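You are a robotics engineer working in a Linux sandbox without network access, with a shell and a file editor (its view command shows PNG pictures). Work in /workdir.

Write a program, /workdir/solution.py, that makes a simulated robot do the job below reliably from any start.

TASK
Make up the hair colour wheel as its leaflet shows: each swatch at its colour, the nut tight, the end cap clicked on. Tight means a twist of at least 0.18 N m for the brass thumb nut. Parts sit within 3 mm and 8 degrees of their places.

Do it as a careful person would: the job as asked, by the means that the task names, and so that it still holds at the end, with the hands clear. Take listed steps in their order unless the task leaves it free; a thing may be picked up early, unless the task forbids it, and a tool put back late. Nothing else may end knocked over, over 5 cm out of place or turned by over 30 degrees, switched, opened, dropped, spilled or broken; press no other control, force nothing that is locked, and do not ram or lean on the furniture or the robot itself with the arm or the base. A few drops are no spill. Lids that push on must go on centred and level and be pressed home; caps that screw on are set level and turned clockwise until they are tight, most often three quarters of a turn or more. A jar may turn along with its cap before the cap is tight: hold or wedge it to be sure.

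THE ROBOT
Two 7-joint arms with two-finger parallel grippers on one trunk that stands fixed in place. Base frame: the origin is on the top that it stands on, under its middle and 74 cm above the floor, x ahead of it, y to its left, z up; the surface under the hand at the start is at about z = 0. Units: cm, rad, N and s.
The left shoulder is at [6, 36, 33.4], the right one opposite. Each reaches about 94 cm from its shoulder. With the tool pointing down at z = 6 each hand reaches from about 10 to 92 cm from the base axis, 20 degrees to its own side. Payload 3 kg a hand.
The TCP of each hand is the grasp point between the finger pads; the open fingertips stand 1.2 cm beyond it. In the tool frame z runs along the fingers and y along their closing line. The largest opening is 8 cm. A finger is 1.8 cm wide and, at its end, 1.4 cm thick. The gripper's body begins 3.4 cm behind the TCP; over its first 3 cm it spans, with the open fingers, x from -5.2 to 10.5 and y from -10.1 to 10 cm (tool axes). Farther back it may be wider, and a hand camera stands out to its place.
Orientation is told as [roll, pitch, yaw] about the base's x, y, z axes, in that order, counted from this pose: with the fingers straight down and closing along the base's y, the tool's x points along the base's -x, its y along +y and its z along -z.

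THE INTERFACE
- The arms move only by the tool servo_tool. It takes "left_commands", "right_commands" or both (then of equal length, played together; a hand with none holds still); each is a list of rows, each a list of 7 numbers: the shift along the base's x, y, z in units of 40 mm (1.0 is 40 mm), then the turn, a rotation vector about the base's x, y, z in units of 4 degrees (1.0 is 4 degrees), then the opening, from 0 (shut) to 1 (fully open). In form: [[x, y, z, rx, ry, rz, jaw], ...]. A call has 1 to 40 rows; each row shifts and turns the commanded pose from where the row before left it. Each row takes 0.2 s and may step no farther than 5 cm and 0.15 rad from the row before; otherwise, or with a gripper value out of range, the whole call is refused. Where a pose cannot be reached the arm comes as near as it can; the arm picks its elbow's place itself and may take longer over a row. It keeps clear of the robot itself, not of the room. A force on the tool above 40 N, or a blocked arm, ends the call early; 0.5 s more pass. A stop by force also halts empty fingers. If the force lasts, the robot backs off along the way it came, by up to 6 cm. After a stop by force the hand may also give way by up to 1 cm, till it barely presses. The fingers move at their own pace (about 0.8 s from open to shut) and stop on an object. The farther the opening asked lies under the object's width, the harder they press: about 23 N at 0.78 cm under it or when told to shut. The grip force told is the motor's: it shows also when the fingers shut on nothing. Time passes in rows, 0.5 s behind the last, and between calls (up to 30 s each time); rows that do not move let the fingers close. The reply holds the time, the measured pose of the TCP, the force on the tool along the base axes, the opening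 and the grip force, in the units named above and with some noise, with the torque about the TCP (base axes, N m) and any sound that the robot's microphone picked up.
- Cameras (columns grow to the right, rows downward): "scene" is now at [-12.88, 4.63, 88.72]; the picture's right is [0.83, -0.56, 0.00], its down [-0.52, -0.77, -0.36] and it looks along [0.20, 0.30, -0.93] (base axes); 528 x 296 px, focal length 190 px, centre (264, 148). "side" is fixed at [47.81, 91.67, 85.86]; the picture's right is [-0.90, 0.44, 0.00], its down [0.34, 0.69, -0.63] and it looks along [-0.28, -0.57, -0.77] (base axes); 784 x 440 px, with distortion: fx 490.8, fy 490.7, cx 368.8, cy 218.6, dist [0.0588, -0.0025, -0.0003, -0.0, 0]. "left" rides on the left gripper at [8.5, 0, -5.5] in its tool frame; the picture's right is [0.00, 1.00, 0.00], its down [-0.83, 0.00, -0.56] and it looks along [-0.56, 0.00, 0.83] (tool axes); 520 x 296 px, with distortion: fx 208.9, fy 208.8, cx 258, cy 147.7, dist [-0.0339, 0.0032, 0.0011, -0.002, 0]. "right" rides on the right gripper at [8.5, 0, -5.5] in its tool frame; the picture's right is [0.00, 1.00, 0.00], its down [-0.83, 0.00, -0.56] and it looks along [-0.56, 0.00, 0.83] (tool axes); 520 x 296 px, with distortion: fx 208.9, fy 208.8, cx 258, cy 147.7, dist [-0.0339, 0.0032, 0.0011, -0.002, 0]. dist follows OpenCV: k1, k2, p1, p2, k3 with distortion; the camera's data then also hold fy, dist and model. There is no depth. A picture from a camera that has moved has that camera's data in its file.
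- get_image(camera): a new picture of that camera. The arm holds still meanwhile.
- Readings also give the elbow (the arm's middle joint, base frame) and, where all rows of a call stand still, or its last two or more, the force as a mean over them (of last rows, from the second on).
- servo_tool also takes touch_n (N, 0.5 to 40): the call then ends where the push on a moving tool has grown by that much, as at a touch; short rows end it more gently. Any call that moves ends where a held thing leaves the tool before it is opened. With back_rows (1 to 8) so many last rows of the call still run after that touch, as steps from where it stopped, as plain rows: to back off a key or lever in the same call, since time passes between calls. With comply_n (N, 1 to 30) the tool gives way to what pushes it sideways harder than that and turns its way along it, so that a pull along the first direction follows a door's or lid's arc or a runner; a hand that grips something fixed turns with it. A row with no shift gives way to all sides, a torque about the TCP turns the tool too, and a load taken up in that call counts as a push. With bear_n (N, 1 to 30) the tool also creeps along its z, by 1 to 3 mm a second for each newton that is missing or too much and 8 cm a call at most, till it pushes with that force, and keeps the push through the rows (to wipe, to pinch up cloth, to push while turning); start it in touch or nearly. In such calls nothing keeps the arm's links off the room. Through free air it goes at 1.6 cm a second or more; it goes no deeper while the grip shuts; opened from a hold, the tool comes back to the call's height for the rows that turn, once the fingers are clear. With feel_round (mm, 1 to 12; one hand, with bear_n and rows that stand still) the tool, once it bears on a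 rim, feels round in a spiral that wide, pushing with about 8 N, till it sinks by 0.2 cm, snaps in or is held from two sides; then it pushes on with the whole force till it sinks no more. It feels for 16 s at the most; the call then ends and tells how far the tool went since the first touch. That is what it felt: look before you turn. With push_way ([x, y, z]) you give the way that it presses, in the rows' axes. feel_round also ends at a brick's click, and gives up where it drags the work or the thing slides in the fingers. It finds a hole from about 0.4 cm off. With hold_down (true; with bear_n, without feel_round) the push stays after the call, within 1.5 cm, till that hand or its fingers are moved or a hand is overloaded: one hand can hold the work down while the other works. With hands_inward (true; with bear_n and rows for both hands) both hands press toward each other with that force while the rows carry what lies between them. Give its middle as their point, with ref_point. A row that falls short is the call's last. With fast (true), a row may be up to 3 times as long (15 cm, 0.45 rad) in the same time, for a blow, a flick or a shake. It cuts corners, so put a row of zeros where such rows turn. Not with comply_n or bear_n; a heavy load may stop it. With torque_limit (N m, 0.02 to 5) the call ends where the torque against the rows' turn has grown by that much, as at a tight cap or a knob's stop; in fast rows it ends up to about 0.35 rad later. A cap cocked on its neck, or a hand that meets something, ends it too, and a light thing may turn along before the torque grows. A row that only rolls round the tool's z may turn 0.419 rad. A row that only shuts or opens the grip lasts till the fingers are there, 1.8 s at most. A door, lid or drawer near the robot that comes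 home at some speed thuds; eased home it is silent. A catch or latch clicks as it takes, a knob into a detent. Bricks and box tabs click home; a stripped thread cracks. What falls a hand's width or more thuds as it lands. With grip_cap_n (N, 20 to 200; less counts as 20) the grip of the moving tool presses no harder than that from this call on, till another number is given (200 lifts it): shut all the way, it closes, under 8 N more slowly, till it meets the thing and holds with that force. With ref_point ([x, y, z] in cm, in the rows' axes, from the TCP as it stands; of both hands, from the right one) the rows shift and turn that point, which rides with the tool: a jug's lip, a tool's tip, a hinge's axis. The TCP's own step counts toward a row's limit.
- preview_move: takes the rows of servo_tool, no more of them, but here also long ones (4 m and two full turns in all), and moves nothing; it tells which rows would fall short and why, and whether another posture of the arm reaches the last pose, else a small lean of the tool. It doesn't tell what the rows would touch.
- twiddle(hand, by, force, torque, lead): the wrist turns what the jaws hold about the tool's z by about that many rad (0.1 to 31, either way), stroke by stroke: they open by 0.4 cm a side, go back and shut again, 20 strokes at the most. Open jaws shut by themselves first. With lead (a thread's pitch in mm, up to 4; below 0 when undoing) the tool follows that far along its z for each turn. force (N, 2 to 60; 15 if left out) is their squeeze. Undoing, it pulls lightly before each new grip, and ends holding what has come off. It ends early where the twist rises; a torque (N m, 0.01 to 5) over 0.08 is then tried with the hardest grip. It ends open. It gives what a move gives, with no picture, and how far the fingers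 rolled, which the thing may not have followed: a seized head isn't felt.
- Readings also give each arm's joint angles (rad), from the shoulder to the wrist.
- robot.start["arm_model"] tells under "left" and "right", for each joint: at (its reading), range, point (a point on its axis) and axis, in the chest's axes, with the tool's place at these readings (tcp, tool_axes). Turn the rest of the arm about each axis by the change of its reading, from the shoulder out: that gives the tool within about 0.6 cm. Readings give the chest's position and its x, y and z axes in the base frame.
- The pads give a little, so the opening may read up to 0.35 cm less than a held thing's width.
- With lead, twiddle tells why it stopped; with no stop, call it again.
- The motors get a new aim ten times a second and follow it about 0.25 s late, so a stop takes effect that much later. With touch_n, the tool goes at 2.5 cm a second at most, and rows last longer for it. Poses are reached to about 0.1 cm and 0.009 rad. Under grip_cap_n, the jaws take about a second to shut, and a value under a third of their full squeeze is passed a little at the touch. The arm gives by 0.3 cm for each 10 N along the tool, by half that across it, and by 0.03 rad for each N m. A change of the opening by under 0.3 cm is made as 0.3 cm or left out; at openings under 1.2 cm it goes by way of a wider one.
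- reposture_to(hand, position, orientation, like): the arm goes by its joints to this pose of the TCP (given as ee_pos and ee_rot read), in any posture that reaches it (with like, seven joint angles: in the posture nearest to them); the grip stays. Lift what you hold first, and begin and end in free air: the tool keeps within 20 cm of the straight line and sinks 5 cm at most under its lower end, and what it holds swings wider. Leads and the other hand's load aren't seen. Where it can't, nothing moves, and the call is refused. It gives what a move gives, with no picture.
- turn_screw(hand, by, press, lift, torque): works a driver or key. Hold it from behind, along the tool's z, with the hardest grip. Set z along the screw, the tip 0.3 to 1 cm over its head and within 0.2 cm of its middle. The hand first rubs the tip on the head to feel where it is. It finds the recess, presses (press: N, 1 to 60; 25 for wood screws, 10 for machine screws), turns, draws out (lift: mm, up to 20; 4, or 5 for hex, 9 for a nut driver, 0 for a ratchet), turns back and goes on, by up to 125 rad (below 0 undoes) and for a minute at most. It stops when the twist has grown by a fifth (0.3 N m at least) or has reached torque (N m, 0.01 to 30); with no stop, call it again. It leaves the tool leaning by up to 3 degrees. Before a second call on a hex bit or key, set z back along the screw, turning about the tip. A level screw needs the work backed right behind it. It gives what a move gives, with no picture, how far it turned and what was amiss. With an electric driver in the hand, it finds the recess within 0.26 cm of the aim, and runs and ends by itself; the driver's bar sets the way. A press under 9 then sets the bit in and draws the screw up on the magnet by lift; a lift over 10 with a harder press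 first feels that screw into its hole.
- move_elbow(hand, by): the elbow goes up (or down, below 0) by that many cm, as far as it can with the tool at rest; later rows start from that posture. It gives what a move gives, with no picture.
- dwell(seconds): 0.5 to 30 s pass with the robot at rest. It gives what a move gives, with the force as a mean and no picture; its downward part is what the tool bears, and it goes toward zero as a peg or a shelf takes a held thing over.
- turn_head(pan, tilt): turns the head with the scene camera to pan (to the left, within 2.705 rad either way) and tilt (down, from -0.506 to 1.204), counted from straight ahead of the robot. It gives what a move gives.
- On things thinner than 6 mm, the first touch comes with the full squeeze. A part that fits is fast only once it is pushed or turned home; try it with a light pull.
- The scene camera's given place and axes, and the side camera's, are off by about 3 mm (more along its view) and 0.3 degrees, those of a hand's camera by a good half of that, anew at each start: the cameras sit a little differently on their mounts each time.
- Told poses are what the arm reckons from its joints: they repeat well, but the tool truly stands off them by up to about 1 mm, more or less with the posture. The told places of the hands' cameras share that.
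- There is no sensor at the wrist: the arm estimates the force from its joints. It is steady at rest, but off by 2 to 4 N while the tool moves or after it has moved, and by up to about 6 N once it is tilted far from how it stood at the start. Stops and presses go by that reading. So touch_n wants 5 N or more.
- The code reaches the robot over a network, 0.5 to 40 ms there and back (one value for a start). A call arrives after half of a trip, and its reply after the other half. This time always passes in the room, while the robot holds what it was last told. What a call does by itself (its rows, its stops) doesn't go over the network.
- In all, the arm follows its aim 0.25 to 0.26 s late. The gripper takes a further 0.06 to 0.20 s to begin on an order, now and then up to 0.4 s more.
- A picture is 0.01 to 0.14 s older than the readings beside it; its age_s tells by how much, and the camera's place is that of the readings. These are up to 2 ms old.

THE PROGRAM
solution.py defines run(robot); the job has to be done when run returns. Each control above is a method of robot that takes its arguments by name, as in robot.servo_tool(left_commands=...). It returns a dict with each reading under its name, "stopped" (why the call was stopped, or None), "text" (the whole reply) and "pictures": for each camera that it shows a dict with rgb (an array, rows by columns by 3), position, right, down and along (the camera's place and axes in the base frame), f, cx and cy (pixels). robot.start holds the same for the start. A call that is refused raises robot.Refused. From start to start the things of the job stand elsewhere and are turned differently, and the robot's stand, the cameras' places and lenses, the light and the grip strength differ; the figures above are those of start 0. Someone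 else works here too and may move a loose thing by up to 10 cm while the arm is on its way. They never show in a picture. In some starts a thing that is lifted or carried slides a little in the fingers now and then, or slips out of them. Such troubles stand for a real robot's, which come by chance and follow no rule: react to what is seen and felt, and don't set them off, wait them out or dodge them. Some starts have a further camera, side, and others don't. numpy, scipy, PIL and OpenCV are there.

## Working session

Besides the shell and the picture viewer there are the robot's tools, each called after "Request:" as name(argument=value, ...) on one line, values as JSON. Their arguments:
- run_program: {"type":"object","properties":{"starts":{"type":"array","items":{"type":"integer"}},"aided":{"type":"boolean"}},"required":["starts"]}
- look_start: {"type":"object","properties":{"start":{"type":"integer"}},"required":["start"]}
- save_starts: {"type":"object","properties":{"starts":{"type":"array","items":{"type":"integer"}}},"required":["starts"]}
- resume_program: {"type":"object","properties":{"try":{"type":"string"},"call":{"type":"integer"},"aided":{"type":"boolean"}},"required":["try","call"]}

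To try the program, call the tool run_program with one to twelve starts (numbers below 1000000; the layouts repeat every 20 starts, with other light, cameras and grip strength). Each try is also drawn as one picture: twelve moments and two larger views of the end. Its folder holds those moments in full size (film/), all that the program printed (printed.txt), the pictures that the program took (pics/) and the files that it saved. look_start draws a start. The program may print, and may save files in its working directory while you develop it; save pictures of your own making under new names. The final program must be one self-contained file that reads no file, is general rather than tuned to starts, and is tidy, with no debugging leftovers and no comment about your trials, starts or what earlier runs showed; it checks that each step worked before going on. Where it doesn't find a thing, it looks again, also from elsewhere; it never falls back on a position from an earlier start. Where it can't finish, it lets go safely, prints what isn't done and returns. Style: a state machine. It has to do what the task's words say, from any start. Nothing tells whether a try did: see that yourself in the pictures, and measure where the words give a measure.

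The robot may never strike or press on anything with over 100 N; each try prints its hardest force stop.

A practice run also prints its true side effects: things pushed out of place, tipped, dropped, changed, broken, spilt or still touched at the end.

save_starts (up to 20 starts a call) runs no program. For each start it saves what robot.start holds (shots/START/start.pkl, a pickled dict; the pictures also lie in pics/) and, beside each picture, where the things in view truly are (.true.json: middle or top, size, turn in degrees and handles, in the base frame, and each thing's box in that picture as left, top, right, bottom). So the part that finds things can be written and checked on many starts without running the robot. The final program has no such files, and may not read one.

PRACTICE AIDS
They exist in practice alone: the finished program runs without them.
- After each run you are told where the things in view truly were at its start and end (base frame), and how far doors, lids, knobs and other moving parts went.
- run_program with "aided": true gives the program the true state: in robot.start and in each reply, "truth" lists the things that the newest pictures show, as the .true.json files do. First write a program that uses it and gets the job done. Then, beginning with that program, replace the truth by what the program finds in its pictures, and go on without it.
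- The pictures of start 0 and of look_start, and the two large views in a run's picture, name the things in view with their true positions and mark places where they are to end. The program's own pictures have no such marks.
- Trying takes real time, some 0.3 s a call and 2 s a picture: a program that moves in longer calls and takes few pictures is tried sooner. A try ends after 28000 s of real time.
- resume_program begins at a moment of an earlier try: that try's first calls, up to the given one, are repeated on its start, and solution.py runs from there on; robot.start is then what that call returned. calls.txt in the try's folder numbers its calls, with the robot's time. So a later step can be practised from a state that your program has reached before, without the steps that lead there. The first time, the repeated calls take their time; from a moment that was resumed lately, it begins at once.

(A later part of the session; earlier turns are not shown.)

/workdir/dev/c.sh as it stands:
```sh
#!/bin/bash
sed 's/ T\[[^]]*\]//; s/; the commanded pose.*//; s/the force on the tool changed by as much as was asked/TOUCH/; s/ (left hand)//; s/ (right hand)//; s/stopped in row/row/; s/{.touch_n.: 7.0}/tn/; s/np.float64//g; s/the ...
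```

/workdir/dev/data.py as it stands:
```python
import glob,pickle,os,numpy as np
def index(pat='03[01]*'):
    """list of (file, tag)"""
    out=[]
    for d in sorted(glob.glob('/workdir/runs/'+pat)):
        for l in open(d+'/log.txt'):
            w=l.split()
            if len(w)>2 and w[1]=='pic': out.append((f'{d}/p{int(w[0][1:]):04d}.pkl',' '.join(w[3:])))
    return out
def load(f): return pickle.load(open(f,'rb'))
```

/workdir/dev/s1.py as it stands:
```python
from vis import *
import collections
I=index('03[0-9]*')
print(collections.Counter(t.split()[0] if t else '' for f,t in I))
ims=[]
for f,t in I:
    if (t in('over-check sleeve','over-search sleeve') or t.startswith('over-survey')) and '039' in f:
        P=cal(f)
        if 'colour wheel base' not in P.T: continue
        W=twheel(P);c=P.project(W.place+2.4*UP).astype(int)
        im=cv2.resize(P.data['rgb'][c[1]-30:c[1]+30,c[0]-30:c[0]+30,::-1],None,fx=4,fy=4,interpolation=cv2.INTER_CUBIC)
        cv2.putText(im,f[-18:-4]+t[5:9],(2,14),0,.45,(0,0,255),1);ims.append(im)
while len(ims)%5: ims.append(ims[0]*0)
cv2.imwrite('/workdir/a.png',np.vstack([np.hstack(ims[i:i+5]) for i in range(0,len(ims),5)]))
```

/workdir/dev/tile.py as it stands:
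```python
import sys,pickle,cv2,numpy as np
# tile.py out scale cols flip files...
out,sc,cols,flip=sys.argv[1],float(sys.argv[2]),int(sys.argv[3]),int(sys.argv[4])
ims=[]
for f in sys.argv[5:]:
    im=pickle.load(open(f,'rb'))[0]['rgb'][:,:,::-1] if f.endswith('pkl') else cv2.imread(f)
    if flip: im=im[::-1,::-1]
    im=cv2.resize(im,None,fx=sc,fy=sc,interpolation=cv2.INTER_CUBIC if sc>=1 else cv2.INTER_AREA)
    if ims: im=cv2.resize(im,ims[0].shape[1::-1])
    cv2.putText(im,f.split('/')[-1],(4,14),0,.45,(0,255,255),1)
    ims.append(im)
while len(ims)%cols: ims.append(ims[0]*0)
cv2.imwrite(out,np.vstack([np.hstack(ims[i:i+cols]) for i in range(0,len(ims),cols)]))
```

View /workdir/a.png

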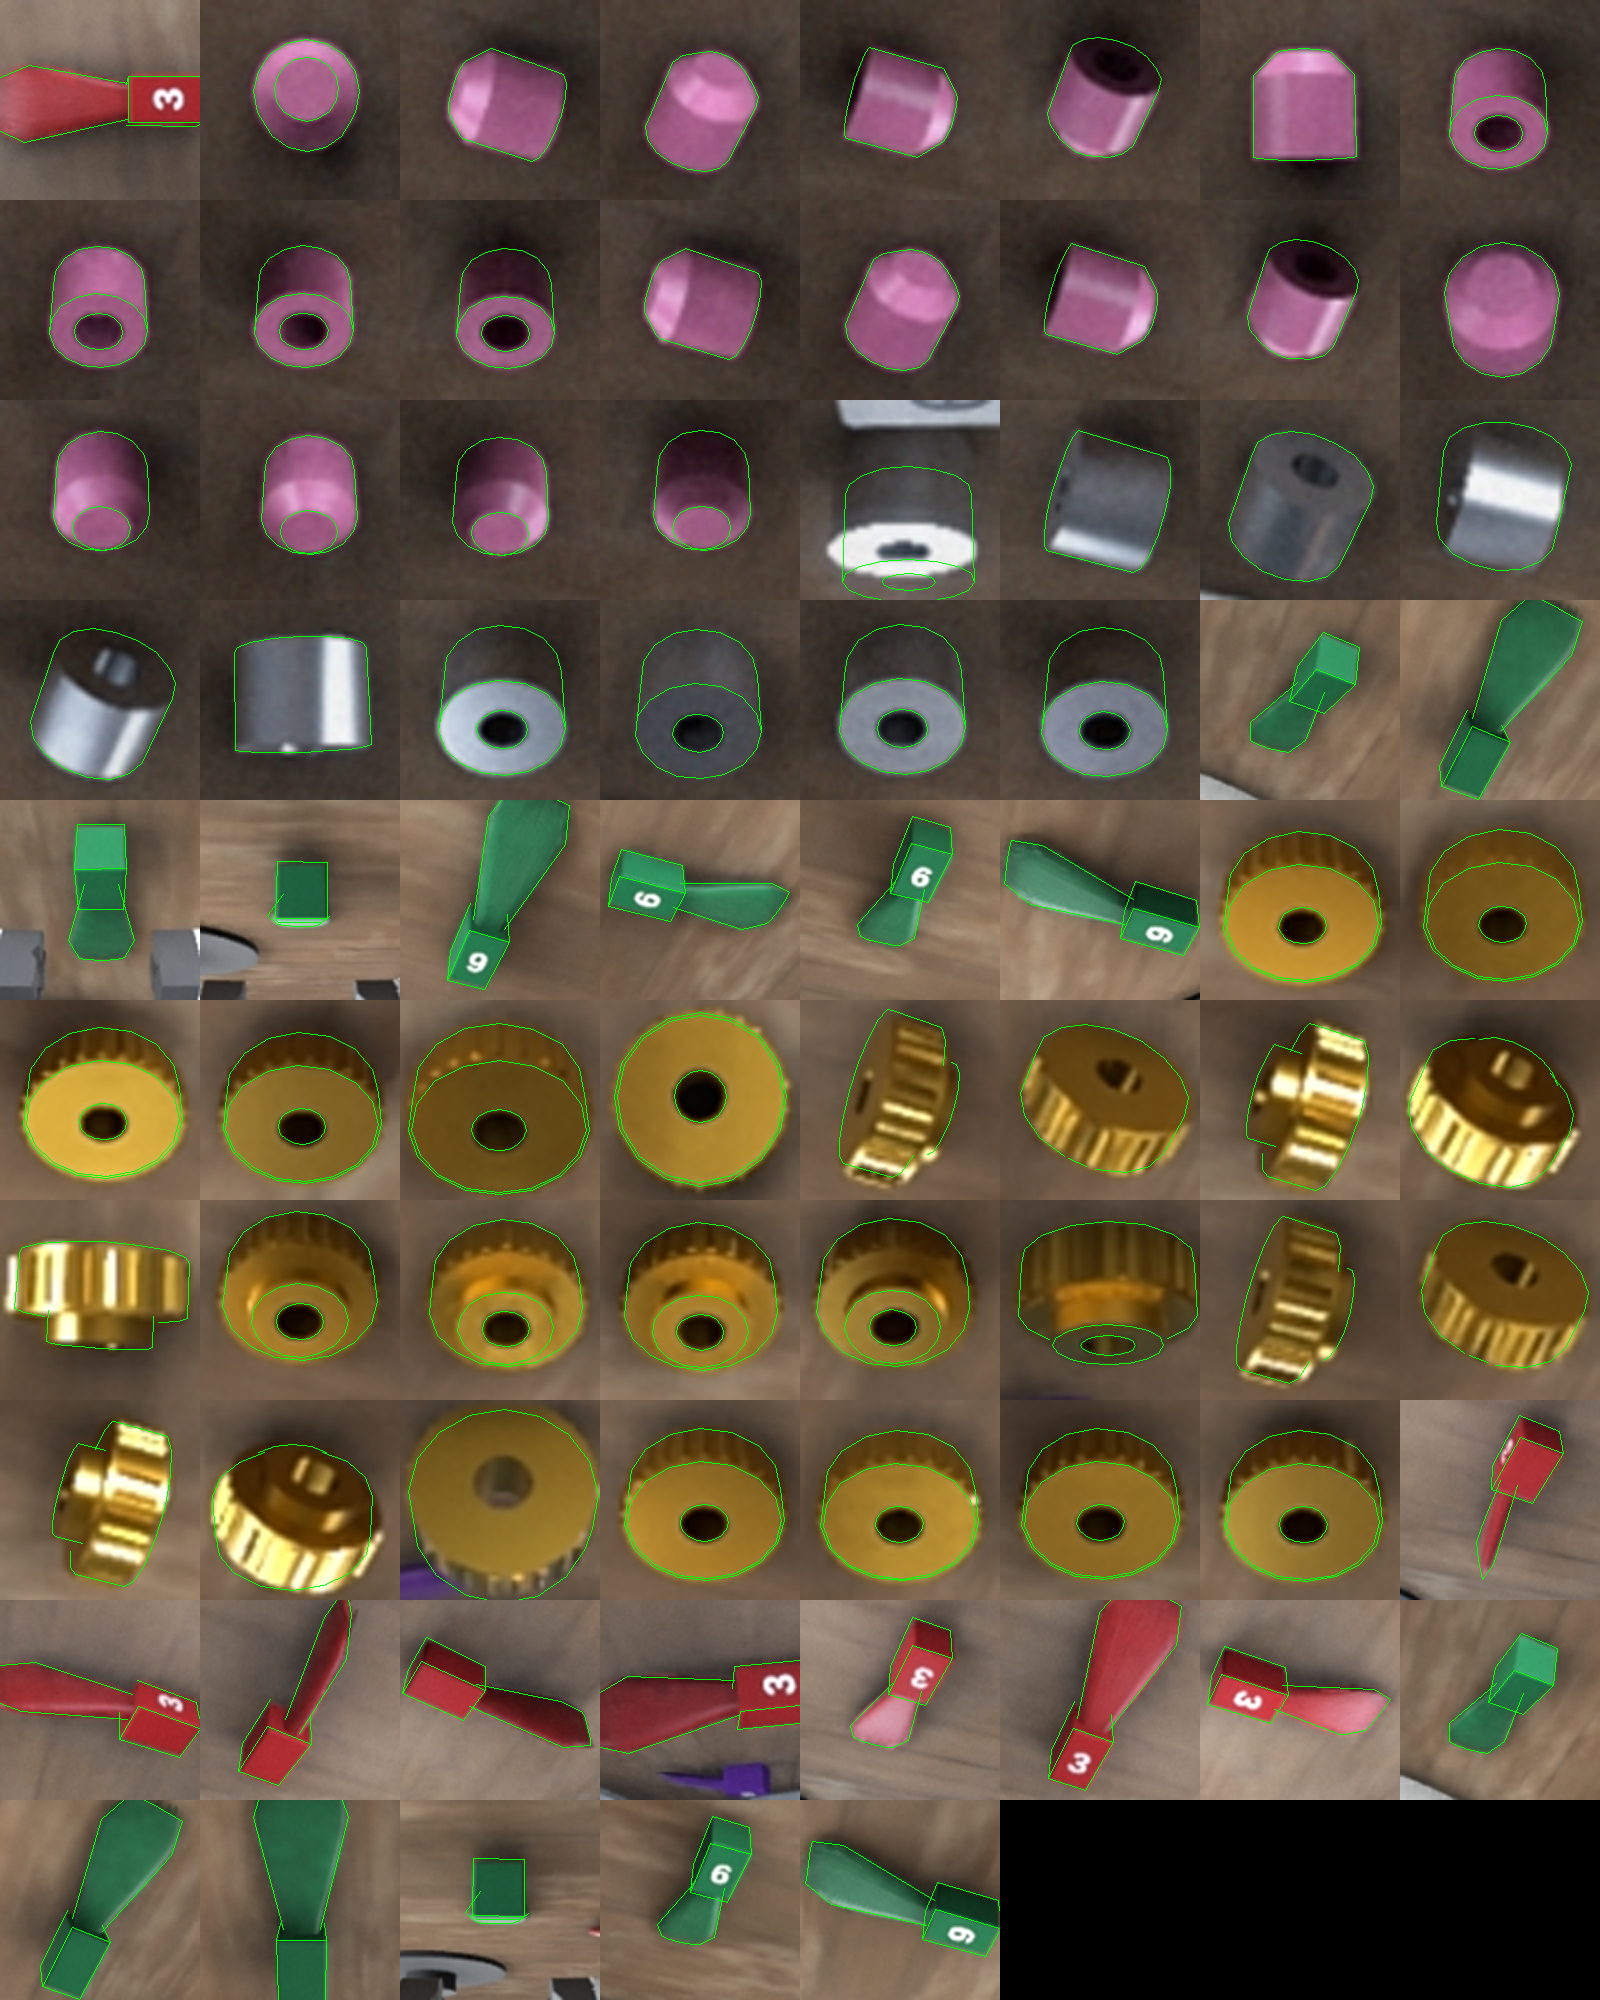

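```bash
cd /workdir/dev; sed -i "s|        for l in open(d+'/log.txt'):|        for l in open(d+'/log.txt') if os.path.exists(d+'/log.txt') else ():|" data.py; rm -f ../a.png; timeout 300 python s1.py
```

```text
Counter({'hover': 425, 'view': 265, 'wheel': 249, 'examine': 220, 'check': 145, 'lie': 94, 'held': 74, 'over-search': 60, 'inspect': 42, 'over-check': 26, 'truth': 21, 'search': 12, 'over-survey': 4})
```

View /workdir/a.png

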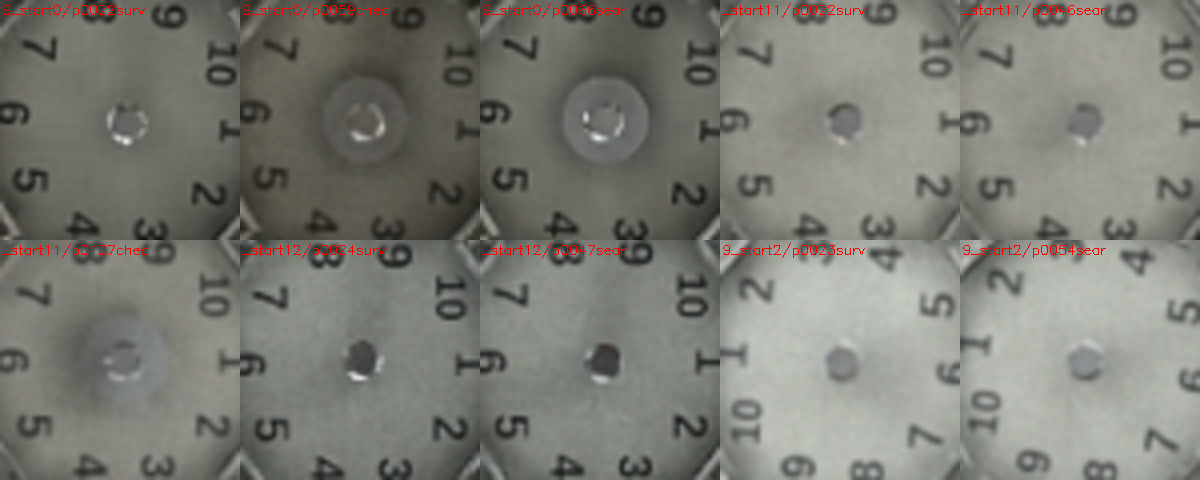

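```bash
cd /workdir/runs; grep -n -B9 'purple: the fingers met' 039_start2/log.txt | head -22 | ../dev/c.sh "" 260; echo; grep -v '^  #' 039_start12/log.txt | grep -v '^     \(PLAN\|TRUE\|SEE\|insert\|SITS\)' | cut -c1-130 | tail -n +44 | head -50;  grep -v '^  #' 039_start2/log.txt | grep -v '^     \(PLAN\|TRUE\|SEE\|insert\|SITS\)' | cut -c1-130 | tail -n 42 | head -24; grep -n LIMIT <(../dev/c.sh "" 250 < 039_start0/log.txt)
```

```text
684-  #550 t928.6 servo l  p[32.77,28.94,7.74] r[0.0,0.002,-1.744] F[-0.4,-1.2,-0.7] g2.66 
685-  #551 t931.3 repos l  p[27.09,4.86,11.15] r[0.134,-0.217,-2.185] F[-1.0,-0.8,-1.5] g2.66 dq 0.02 
686-  #552 t934.8 repos l  p[35.53,28.12,7.28] r[0.002,0.525,-0.251] F[1.0,-1.8,-1.5] g2.66 dq 0.05 
687-     PLAN Plan(grasp=Grasp(hand='left', turn=(0.0), lean=(0.5235987755982988), skew=0.0, deep=False, drags=False), spin=(0.0), stage=None, release=None)
688-  #553 pic left hover purple
689-     TRUE hover purple [33.9, 28.6, 0.8] -105.0 1 [0.0, 1.6]
690-     SEE 553 purple n1 r0 [31.8 29.1  0. ] f0.70 e0.1,0.0 t1
691-  #555 t937.1 servo l tn p[33.47,28.68,3.62] r[0.002,0.526,-0.27] F[-0.2,-0.3,-0.6] g2.66 
692-  #556 t939.0 servo l tn p[33.12,28.81,3.01] r[-0.005,0.52,-0.274] F[1.5,-1.5,-0.3] g2.66 row 7: TOUCH
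693:purple: the fingers met something on their way down
--
717-  #573 t969.1 servo l  p[32.77,28.86,7.76] r[0.0,-0.004,-2.091] F[-0.9,-1.6,-2.1] g2.71 
718-  #574 t971.4 repos l  p[35.64,8.68,8.58] r[-0.139,0.327,1.571] F[-0.4,0.5,-1.8] g2.71 dq 0.01 
719-  #575 t974.6 repos l  p[34.47,28.43,7.69] r[0.0,0.349,-0.255] F[0.2,-2.4,-1.8] g2.71 dq 0.06 
720-     PLAN Plan(grasp=Grasp(hand='left', turn=(0.0), lean=(0.3490658503988659), skew=0.0, deep=False, drags=False), spin=(0.0), stage=None, release=None)
721-  #576 pic left hover purple
722-     TRUE hover purple [33.9, 28.6, 0.8] -105.0 1 [0.0, 1.6]
723-     SEE 576 purple n1 r0 [31.7 29.1  0. ] f0.69 e0.1,0.0 t1
724-  #578 t977.0 servo l tn p[32.92,28.8,3.62] r[0.0,0.349,-0.264] F[0.6,-1.6,-1.4] g2.71 
725-  #579 t978.5 servo l tn p[32.75,28.8,3.0] r[0.0,0.351,-0.272] F[0.7,-1.0,0.2] g2.71 row 5: TOUCH
726:purple: the fingers met something on their way down
--

blue: the fingers met something on their way down
     onwheel 639 blue [25.1, 17.8, 2.4] [  0.7  -0.3 169.    1.    1. ]
!! see 647 blue n3 r0 [26.9 19.2  1.6] f0.67 e0.1,0.0 t1
blue: the fingers met something on their way down
     onwheel 658 blue [25.1, 17.8, 2.4] [  0.7  -0.3 169.    1.    1. ]
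!! see 666 blue n3 r0 [26.9 19.2  1.7] f0.67 e0.1,0.1 t1
blue: the fingers met something on their way down
     onwheel 677 blue [25.1, 17.8, 2.4] [  0.7  -0.3 169.    1.    1. ]
!! see 685 blue n3 r0 [26.9 19.2  1.7] f0.68 e0.1,0.1 t1
blue: the fingers met something on their way down
     onwheel 697 blue [25.1, 17.8, 2.4] [  0.7  -0.3 169.    1.    1. ]
!! see 706 blue n3 r0 [26.9 19.2  1.6] f0.69 e0.1,0.0 t1
blue: the fingers met something on their way down
     onwheel 718 blue [25.1, 17.8, 2.4] [  0.8  -0.3 169.    1.    1. ]
!! see 727 blue n3 r0 [26.9 19.2  1.6] f0.69 e0.1,0.0 t1
blue: the fingers met something on their way down
     onwheel 739 blue [25.1, 17.8, 2.4] [  0.7  -0.3 169.    1.    1. ]
!! see 748 blue n3 r0 [26.9 19.2  1.6] f0.67 e0.1,0.1 t1
blue: the fingers met something on their way down
     onwheel 760 blue [25.1, 17.8, 2.4] [  0.7  -0.3 169.    1.    1. ]
!! see 769 blue n3 r0 [26.9 19.2  1.6] f0.67 e0.1,0.0 t1
blue: the fingers met something on their way down
!! onwheel 780 blue [25.1, 17.8, 2.4] [  1.   -0.3 169.    1.    1. ]
!! see 789 blue n3 r0 [26.9 19.2  1.6] f0.67 e0.1,0.0 t1
blue: the fingers met something on their way down
     onwheel 809 blue [25.1, 17.8, 2.4] [  0.7  -0.3 169.    1.    1. ]
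!! see 818 blue n3 r0 [26.9 19.2  1.6] f0.68 e0.1,0.1 t1
!! see 844 blue n3 r0 [23.1  7.4  0. ] f0.70 e0.1,0.0 t1
green: it is not in the fingers, which stand 0.0 cm apart
!! see 898 green n3 r0 [39.7 54.2  0. ] f0.64 e0.1,0.0 t1
green: DROPPED
!! onwheel 916 green [38.2, 38.1, 0.8] [  0.9   1.3 177.    1.    1. ]
!! see 924 green n3 r0 [36.4 39.4  0. ] f0.65 e0.1,0.0 t1
green: the fingers met something on their way down
!! onwheel 941 green [38.2, 38.1, 0.8] [  0.9   1.3 177.    1.    1. ]
!! see 949 green n3 r0 [36.4 39.4  0. ] f0.65 e0.0,0.0 t1
green: the fingers met something on their way down
!! onwheel 966 green [38.2, 38.1, 0.8] [  1.    1.3 177.    1.    1. ]
!! see 973 green n3 r0 [36.4 39.4 -0. ] f0.68 e0.0,0.0 t1
green: the fingers met something on their way down
!! onwheel 990 green [38.2, 38.1, 0.8] [  1.    1.3 177.    1.    1. ]
!! see 998 green n3 r0 [36.4 39.4  0. ] f0.66 e0.0,0.0 t1
green: the fingers met something on their way down
!! onwheel 1016 green [38.2, 38.1, 0.8] [  0.9   1.3 177.    1.    1. ]
!! see 1024 green n3 r0 [36.4 39.4 -0. ] f0.68 e0.1,0.0 t1
green: the fingers met something on their way down
!! onwheel 1041 green [38.2, 38.1, 0.8] [  1.1   1.3 177.    1.    1. ]
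!! see 1049 green n3 r0 [36.4 39.4  0. ] f0.63 e0.0,0.0 t1
green: the fingers met something on their way down
!! onwheel 1067 green [38.2, 38.1, 0.8] [  0.9   1.3 177.    1.    1. ]
!! post nut 0.77
!! nut 39.7
cap: DROPPED
     onwheel 803 cap [33.6, 49.2, 2.4] [ 0.2  0.   0.   1.  90. ]
!! see 811 cap n3 r1 [33.6 49.2  1.6] f0.62 e0.0,0.1 t90
cap: the fingers met something on their way down
     onwheel 821 cap [33.6, 49.2, 2.4] [ 0.2  0.   0.   1.  90. ]
!! see 830 cap n3 r1 [33.6 49.2  1.6] f0.61 e0.0,0.1 t90
cap: it is not in the fingers, which stand 1.15 cm apart
cap: the left arm was stopped on its way: stopped (left hand): the held thing left the tool; the commanded pose is now the measure
     onwheel 845 cap [33.3, 48.5, 2.4] [ 0.  0.  0.  0. 88.]
!! see 853 cap n3 r1 [33.2 48.5  1.7] f0.65 e0.1,0.2 t88
cap: the fingers met something on their way down
     onwheel 863 cap [33.3, 48.5, 2.4] [ 0.  0.  0.  0. 88.]
!! see 871 cap n3 r1 [33.2 48.5  1.7] f0.64 e0.1,0.2 t88
cap: the fingers met something on their way down
     onwheel 881 cap [33.3, 48.5, 2.4] [ 0.  0.  0.  0. 88.]
!! see 889 cap n3 r1 [33.2 48.6  1.8] f0.64 e0.1,0.2 t88
cap: the fingers met something on their way down
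     onwheel 901 cap [33.3, 48.5, 2.4] [ 0.2  0.   0.   1.  88. ]
!! see 910 cap n3 r1 [33.3 48.5  1.7] f0.66 e0.0,0.1 t88
cap: the fingers met something on their way down
     onwheel 920 cap [33.3, 48.5, 2.4] [ 0.  0.  0.  0. 88.]
!! see 928 cap n3 r1 [33.2 48.5  1.7] f0.66 e0.1,0.2 t88
57:  #52 t114.8 servo l {'bear_n': 8,'feel_round': 3} p[28.79,27.63,3.83] r[0.002,-0.002,1.056] F[0.1,-0.6,1.2] g2.13 the left tool went since the first touch: [0.07,-0.12,0.02] | row 8: LIMIT 40 N (the readings are from after the stop)
```

```bash
cd /workdir/runs; ls 039_start2/*.pkl | tail -60 | xargs -n1 basename | tr '\n' ' '; python ../dev/tile.py ../a.png 1 3 0 039_start2/p0549.pkl 039_start0/p0238.pkl 039_start11/p0235.pkl 039_start12/p0359.pkl 039_start12/p0527.pkl 039_start2/p0415.pkl
```

```text
p0803.pkl p0805.pkl p0808.pkl p0811.pkl p0814.pkl p0821.pkl p0824.pkl p0827.pkl p0830.pkl p0834.pkl p0845.pkl p0847.pkl p0850.pkl p0853.pkl p0856.pkl p0863.pkl p0865.pkl p0868.pkl p0871.pkl p0874.pkl p0881.pkl p0883.pkl p0886.pkl p0889.pkl p0893.pkl p0901.pkl p0904.pkl p0907.pkl p0910.pkl p0913.pkl p0920.pkl p0922.pkl p0925.pkl p0928.pkl p0932.pkl p0939.pkl p0941.pkl p0944.pkl p0947.pkl p0950.pkl p0957.pkl p0959.pkl p0962.pkl p0965.pkl p0968.pkl p0975.pkl p0977.pkl p0980.pkl p0983.pkl p0987.pkl p0994.pkl p0996.pkl p0999.pkl p1002.pkl p1005.pkl p1012.pkl p1014.pkl p1017.pkl p1020.pkl p1023.pkl 
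```

View /workdir/a.png

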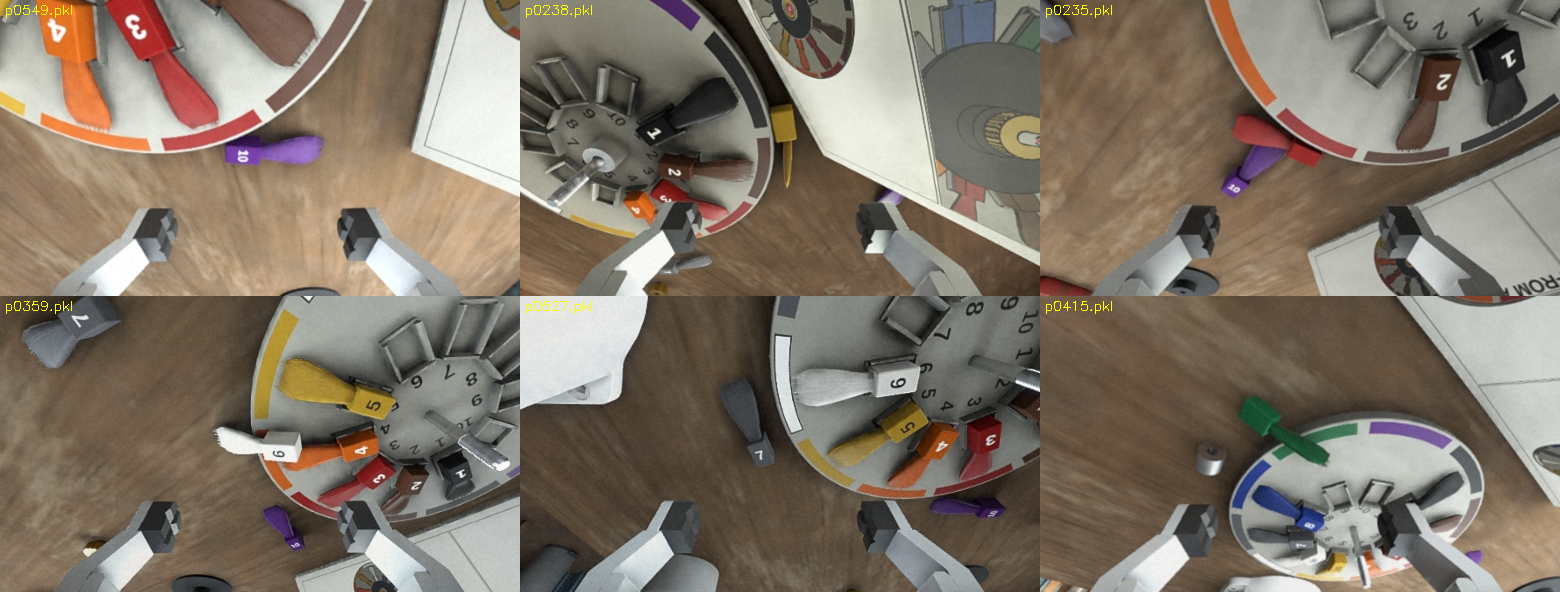

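```bash
cd /workdir/runs; sed -n 42,64p 039_start0/log.txt | ../dev/c.sh "" 220; grep -h -B2 -A3 '!! catch' 03[0-3]*/log.txt | ../dev/c.sh "" 200 | head -40; ls ../shots | tr '\n' ' '; ls ../dev; python - <<'E'
import json;d=json.load(open('/workdir/shots/0/pics/000_scene.true.json')) if 0 else None
E
ls ../shots/0 ../shots/0/*
```

```text
     PLAN Plan(grasp=Grasp(hand='left', turn=(3.839724354387525), lean=0.0, skew=0.0, deep=False, drags=False), spin=(-2.7925268031909276), stage=None, release=None)
  #40 pic left hover sleeve
     TRUE hover sleeve [21.9, 46.9, 0.8] -6.0 0 [0.0, 1.6]
     SEE 40 sleeve n1 r0 [22.  46.9  0. ] f0.58 e0.1,0.0 t0
  #42 t93.8 servo l tn p[21.89,46.9,3.27] r[0.002,-0.003,-2.449] F[-0.4,-0.8,1.0] g3.44 
  #43 t95.8 servo l tn p[21.97,46.9,1.74] r[-0.001,0.005,-2.447] F[0.1,-1.6,1.7] g3.44 
  #44 t96.7 servo l  p[21.97,46.9,1.73] r[-0.001,0.005,-2.447] F[0.0,-1.6,1.7] g2.13 
  #45 t97.8 servo l  p[22.0,46.91,7.77] r[0.0,-0.004,-2.438] F[-0.4,-0.2,-0.7] g2.13 
  #46 t99.6 repos l  p[29.09,39.82,11.88] r[-0.15,-0.087,2.346] F[-0.6,-0.9,-1.3] g2.13 dq 0.04 
  #47 t101.3 repos l  p[28.75,27.77,9.75] r[-0.002,0.003,1.049] F[0.4,1.6,1.3] g2.13 dq 0.01 
  #48 pic left wheel sleeve
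     TRUE wheel sleeve [28.8, 27.8, 8.8] -166.0 0 [8.0, 9.6]
  #50 t102.9 servo l tn p[28.7,27.78,9.35] r[-0.001,-0.005,1.044] F[-0.5,0.0,1.9] g2.13 
  #51 t107.6 servo l tn p[28.7,27.75,5.72] r[0.002,0.0,1.047] F[0.0,0.2,1.3] g2.13 row 21: TOUCH
!! catch sleeve 1.59
  #52 t114.8 servo l {'bear_n': 8,'feel_round': 3} p[28.79,27.63,3.83] r[0.002,-0.002,1.056] F[0.1,-0.6,1.2] g2.13 the left tool went since the first touch: [0.07,-0.12,0.02] | row 8: LIMIT 40 N (the readings are from af
  #53 t115.7 servo l tn p[28.78,27.65,4.12] r[0.0,-0.004,1.047] F[-0.3,-0.8,0.3] g2.13 
!! post sleeve -0.01
  #54 t117.2 servo l  p[28.78,27.65,4.12] r[0.0,-0.004,1.047] F[-0.1,-0.9,0.4] g3.03 
  #55 t118.3 servo l  p[28.63,27.82,9.78] r[0.0,-0.005,1.046] F[-0.5,0.5,-0.5] g3.03 
  #56 t120.6 repos l  p[37.16,19.62,14.07] r[0.096,-0.38,-0.497] F[-0.3,0.7,0.6] g3.03 dq 0.02 
  #57 t122.8 repos l  p[28.61,22.86,16.13] r[-0.002,0.492,-1.571] F[1.2,0.3,-1.6] g3.03 dq 0.06 
  #58 t123.9 servo l  p[28.6,22.86,16.13] r[-0.002,0.492,-1.571] F[1.3,0.3,-1.7] g8.0 
  #39 t59.2 servo l tn p[31.0,25.5,9.4] r[0.0,0.003,2.438] F[0.9,1.6,0.4] g1.98 
  #40 t60.7 servo l tn p[30.95,25.51,8.93] r[0.0,0.003,2.438] F[-0.7,1.6,0.4] g1.98 row 5: TOUCH
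!! catch sleeve 4.75
  #41 t71.4 servo l {'bear_n': 8,'feel_round': 3} p[31.01,25.34,3.75] r[-0.003,-0.005,2.436] F[-0.4,2.2,1.7] g1.98 the left tool went since the first touch: [0.08,-0.19,0.0] | row 8: it sank and bears
  #42 t72.5 servo l tn p[31.03,25.35,4.12] r[-0.003,-0.006,2.443] F[1.0,0.5,1.3] g1.98 
  #43 t73.5 servo l  p[31.01,25.33,4.21] r[0.002,0.0,2.443] F[0.7,0.1,1.7] g2.88 
--
  #355 t682.8 servo l tn p[30.99,25.4,9.86] r[0.0,-0.005,1.747] F[0.3,0.9,-0.1] g1.57 
  #356 t685.0 servo l tn p[31.05,25.39,8.76] r[0.0,-0.005,1.747] F[0.8,0.3,2.7] g1.57 row 9: TOUCH
!! catch cap 0.97
  #357 t688.2 servo l {'bear_n': 8,'feel_round': 3} p[31.01,25.23,7.82] r[0.002,0.005,1.746] F[-0.8,-0.4,1.9] g1.57 the left tool went since the first touch: [-0.03,-0.15,-0.9] | heard: snap | row 8: 
  #358 t688.9 servo l tn p[31.01,25.21,7.82] r[0.0,-0.004,1.747] F[-0.5,-1.2,2.5] g1.57 
  #359 t691.1 servo l {'bear_n': 15} p[31.01,25.21,7.82] r[0.002,-0.005,1.747] F[-1.1,-0.3,12.8] g1.56 
--
  #35 t57.4 servo r tn p[27.36,-4.78,9.31] r[-0.002,-0.005,2.447] F[0.0,1.5,-0.4] g2.12 
  #36 t58.7 servo r tn p[27.39,-4.72,8.97] r[-0.002,-0.004,2.445] F[0.2,0.9,-0.3] g2.12 row 4: TOUCH
!! catch sleeve 4.85
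  #37 t65.7 servo r {'bear_n': 8,'feel_round': 3} p[27.43,-4.91,3.79] r[-0.007,-0.003,2.445] F[-0.8,1.1,0.2] g2.12 the right tool went since the first touch: [0.02,-0.17,-5.17] | row 8: it sank and be
  #38 t66.6 servo r tn p[27.42,-4.89,4.1] r[0.0,0.0,2.445] F[-0.9,0.2,-0.3] g2.12 
  #39 t68.0 servo r  p[27.42,-4.89,4.09] r[0.0,0.0,2.447] F[-0.9,0.0,-0.3] g3.03 
--
  #52 t81.0 servo r tn p[31.05,-14.4,9.39] r[0.002,0.002,0.695] F[0.8,-0.8,1.4] g2.0 
  #53 t82.6 servo r tn p[31.03,-14.42,8.9] r[-0.005,-0.002,0.695] F[-0.3,0.9,2.1] g2.0 row 5: TOUCH
!! catch sleeve 4.77
  #54 t88.4 servo r {'bear_n': 8,'feel_round': 3} p[30.98,-14.46,3.8] r[-0.005,-0.002,0.695] F[1.1,-0.1,0.5] g2.0 the right tool went since the first touch: [-0.01,-0.05,-5.07] | row 8: it sank and be
  #55 t89.3 servo r tn p[30.97,-14.47,4.12] r[-0.005,-0.002,0.695] F[1.4,-0.4,0.9] g2.0 
  #56 t90.4 servo r  p[30.98,-14.48,4.11] r[0.002,0.001,0.695] F[0.4,1.0,0.0] g2.9 
--
  #451 t676.3 servo r tn p[31.05,-14.48,9.26] r[-0.002,-0.002,0.351] F[0.5,0.2,0.3] g2.73 
  #452 t677.6 servo r tn p[31.06,-14.47,8.92] r[0.0,-0.002,0.352] F[0.8,0.0,2.1] g2.73 row 4: TOUCH
!! catch nut 2.41
  #453 t681.4 servo r {'bear_n': 8,'feel_round': 3} p[30.86,-14.52,7.27] r[0.004,0.004,0.344] F[0.3,0.1,2.0] g2.73 the right tool went since the first touch: [-0.2,-0.06,-1.65] | row 8: it sank and be
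  #454 t682.4 servo r tn p[30.86,-14.52,7.27] r[0.004,0.004,0.344] F[0.0,0.9,2.6] g2.73 row 3: TOUCH
  #455 t742.4 twidd r {'by': 31.0,'force': 15,'torque': 0.3,'lead': 1.25} p[30.93,-14.49,6.78] r[0.002,-0.004,-1.059] F[1.1,0.0,1.5] g4.23 fingers rolled: 17.104 | strokes: 6
--
  #36 t64.4 servo l tn p[34.8,37.24,9.43] r[0.003,0.002,1.047] F[0.2,1.1,-1.1] g2.13 
  #37 t69.7 servo l tn p[34.87,37.24,5.25] r[0.002,-0.002,1.047] F[1.1,0.7,-1.2] g2.13 row 24: TOUCH
!! catch sleeve 1.08
  #38 t79.2 servo l {'bear_n': 8,'feel_round': 3} p[35.16,37.2,3.83] r[0.007,-0.012,1.047] F[-1.4,1.6,1.8] g2.13 the left tool went since the first touch: [0.33,-0.03,0.0] | row 8: it sank and bears a
  #39 t80.2 servo l tn p[35.16,37.21,4.18] r[0.002,0.002,1.046] F[-1.0,2.9,0.5] g2.13 
0 1 10 11 12 13 14 15 16 17 18 19 2 3 4 5 6 7 8 9 D.pkl
a.png
aided.py
b.png
band.py
base.py
c.sh
cam.py
ck.py
ck2.py
ck3.py
col.py
col2.pkl
col2.py
col3.py
col4.pkl
col4.py
data.py
drop.py
dv.py
exp1.py
fg.py
fing.py
fitcol.py
hair.py
hv.py
hv2.py
hv3.py
inject.py
kin.py
layouts.png
layouts.py
lf.py
lie.py
lie2.py
log.py
m_left0.png
m_left1.png
m_right0.png
m_right1.png
m_scene0.png
m_scene1.png
m_side0.png
m_side1.png
mk.sh
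mont.py
mounts.pkl
mounts_old.pkl
phys.py
plan_t.py
pt.py
roll.py
s1.py
show.sh
sol.py
sub.py
sv.py
sv2.py
t.py
t2.py
tile.py
tools.py
tt.py
vis.py
watch.py
wh.py
wh2.py
../shots/0/start.pkl

../shots/0:
pics
start.pkl

../shots/0/pics:
000_left.json
000_left.png
000_left.true.json
000_right.json
000_right.png
000_right.true.json
000_scene.json
000_scene.png
000_scene.true.json
000_side.json
000_side.png
000_side.true.json
```

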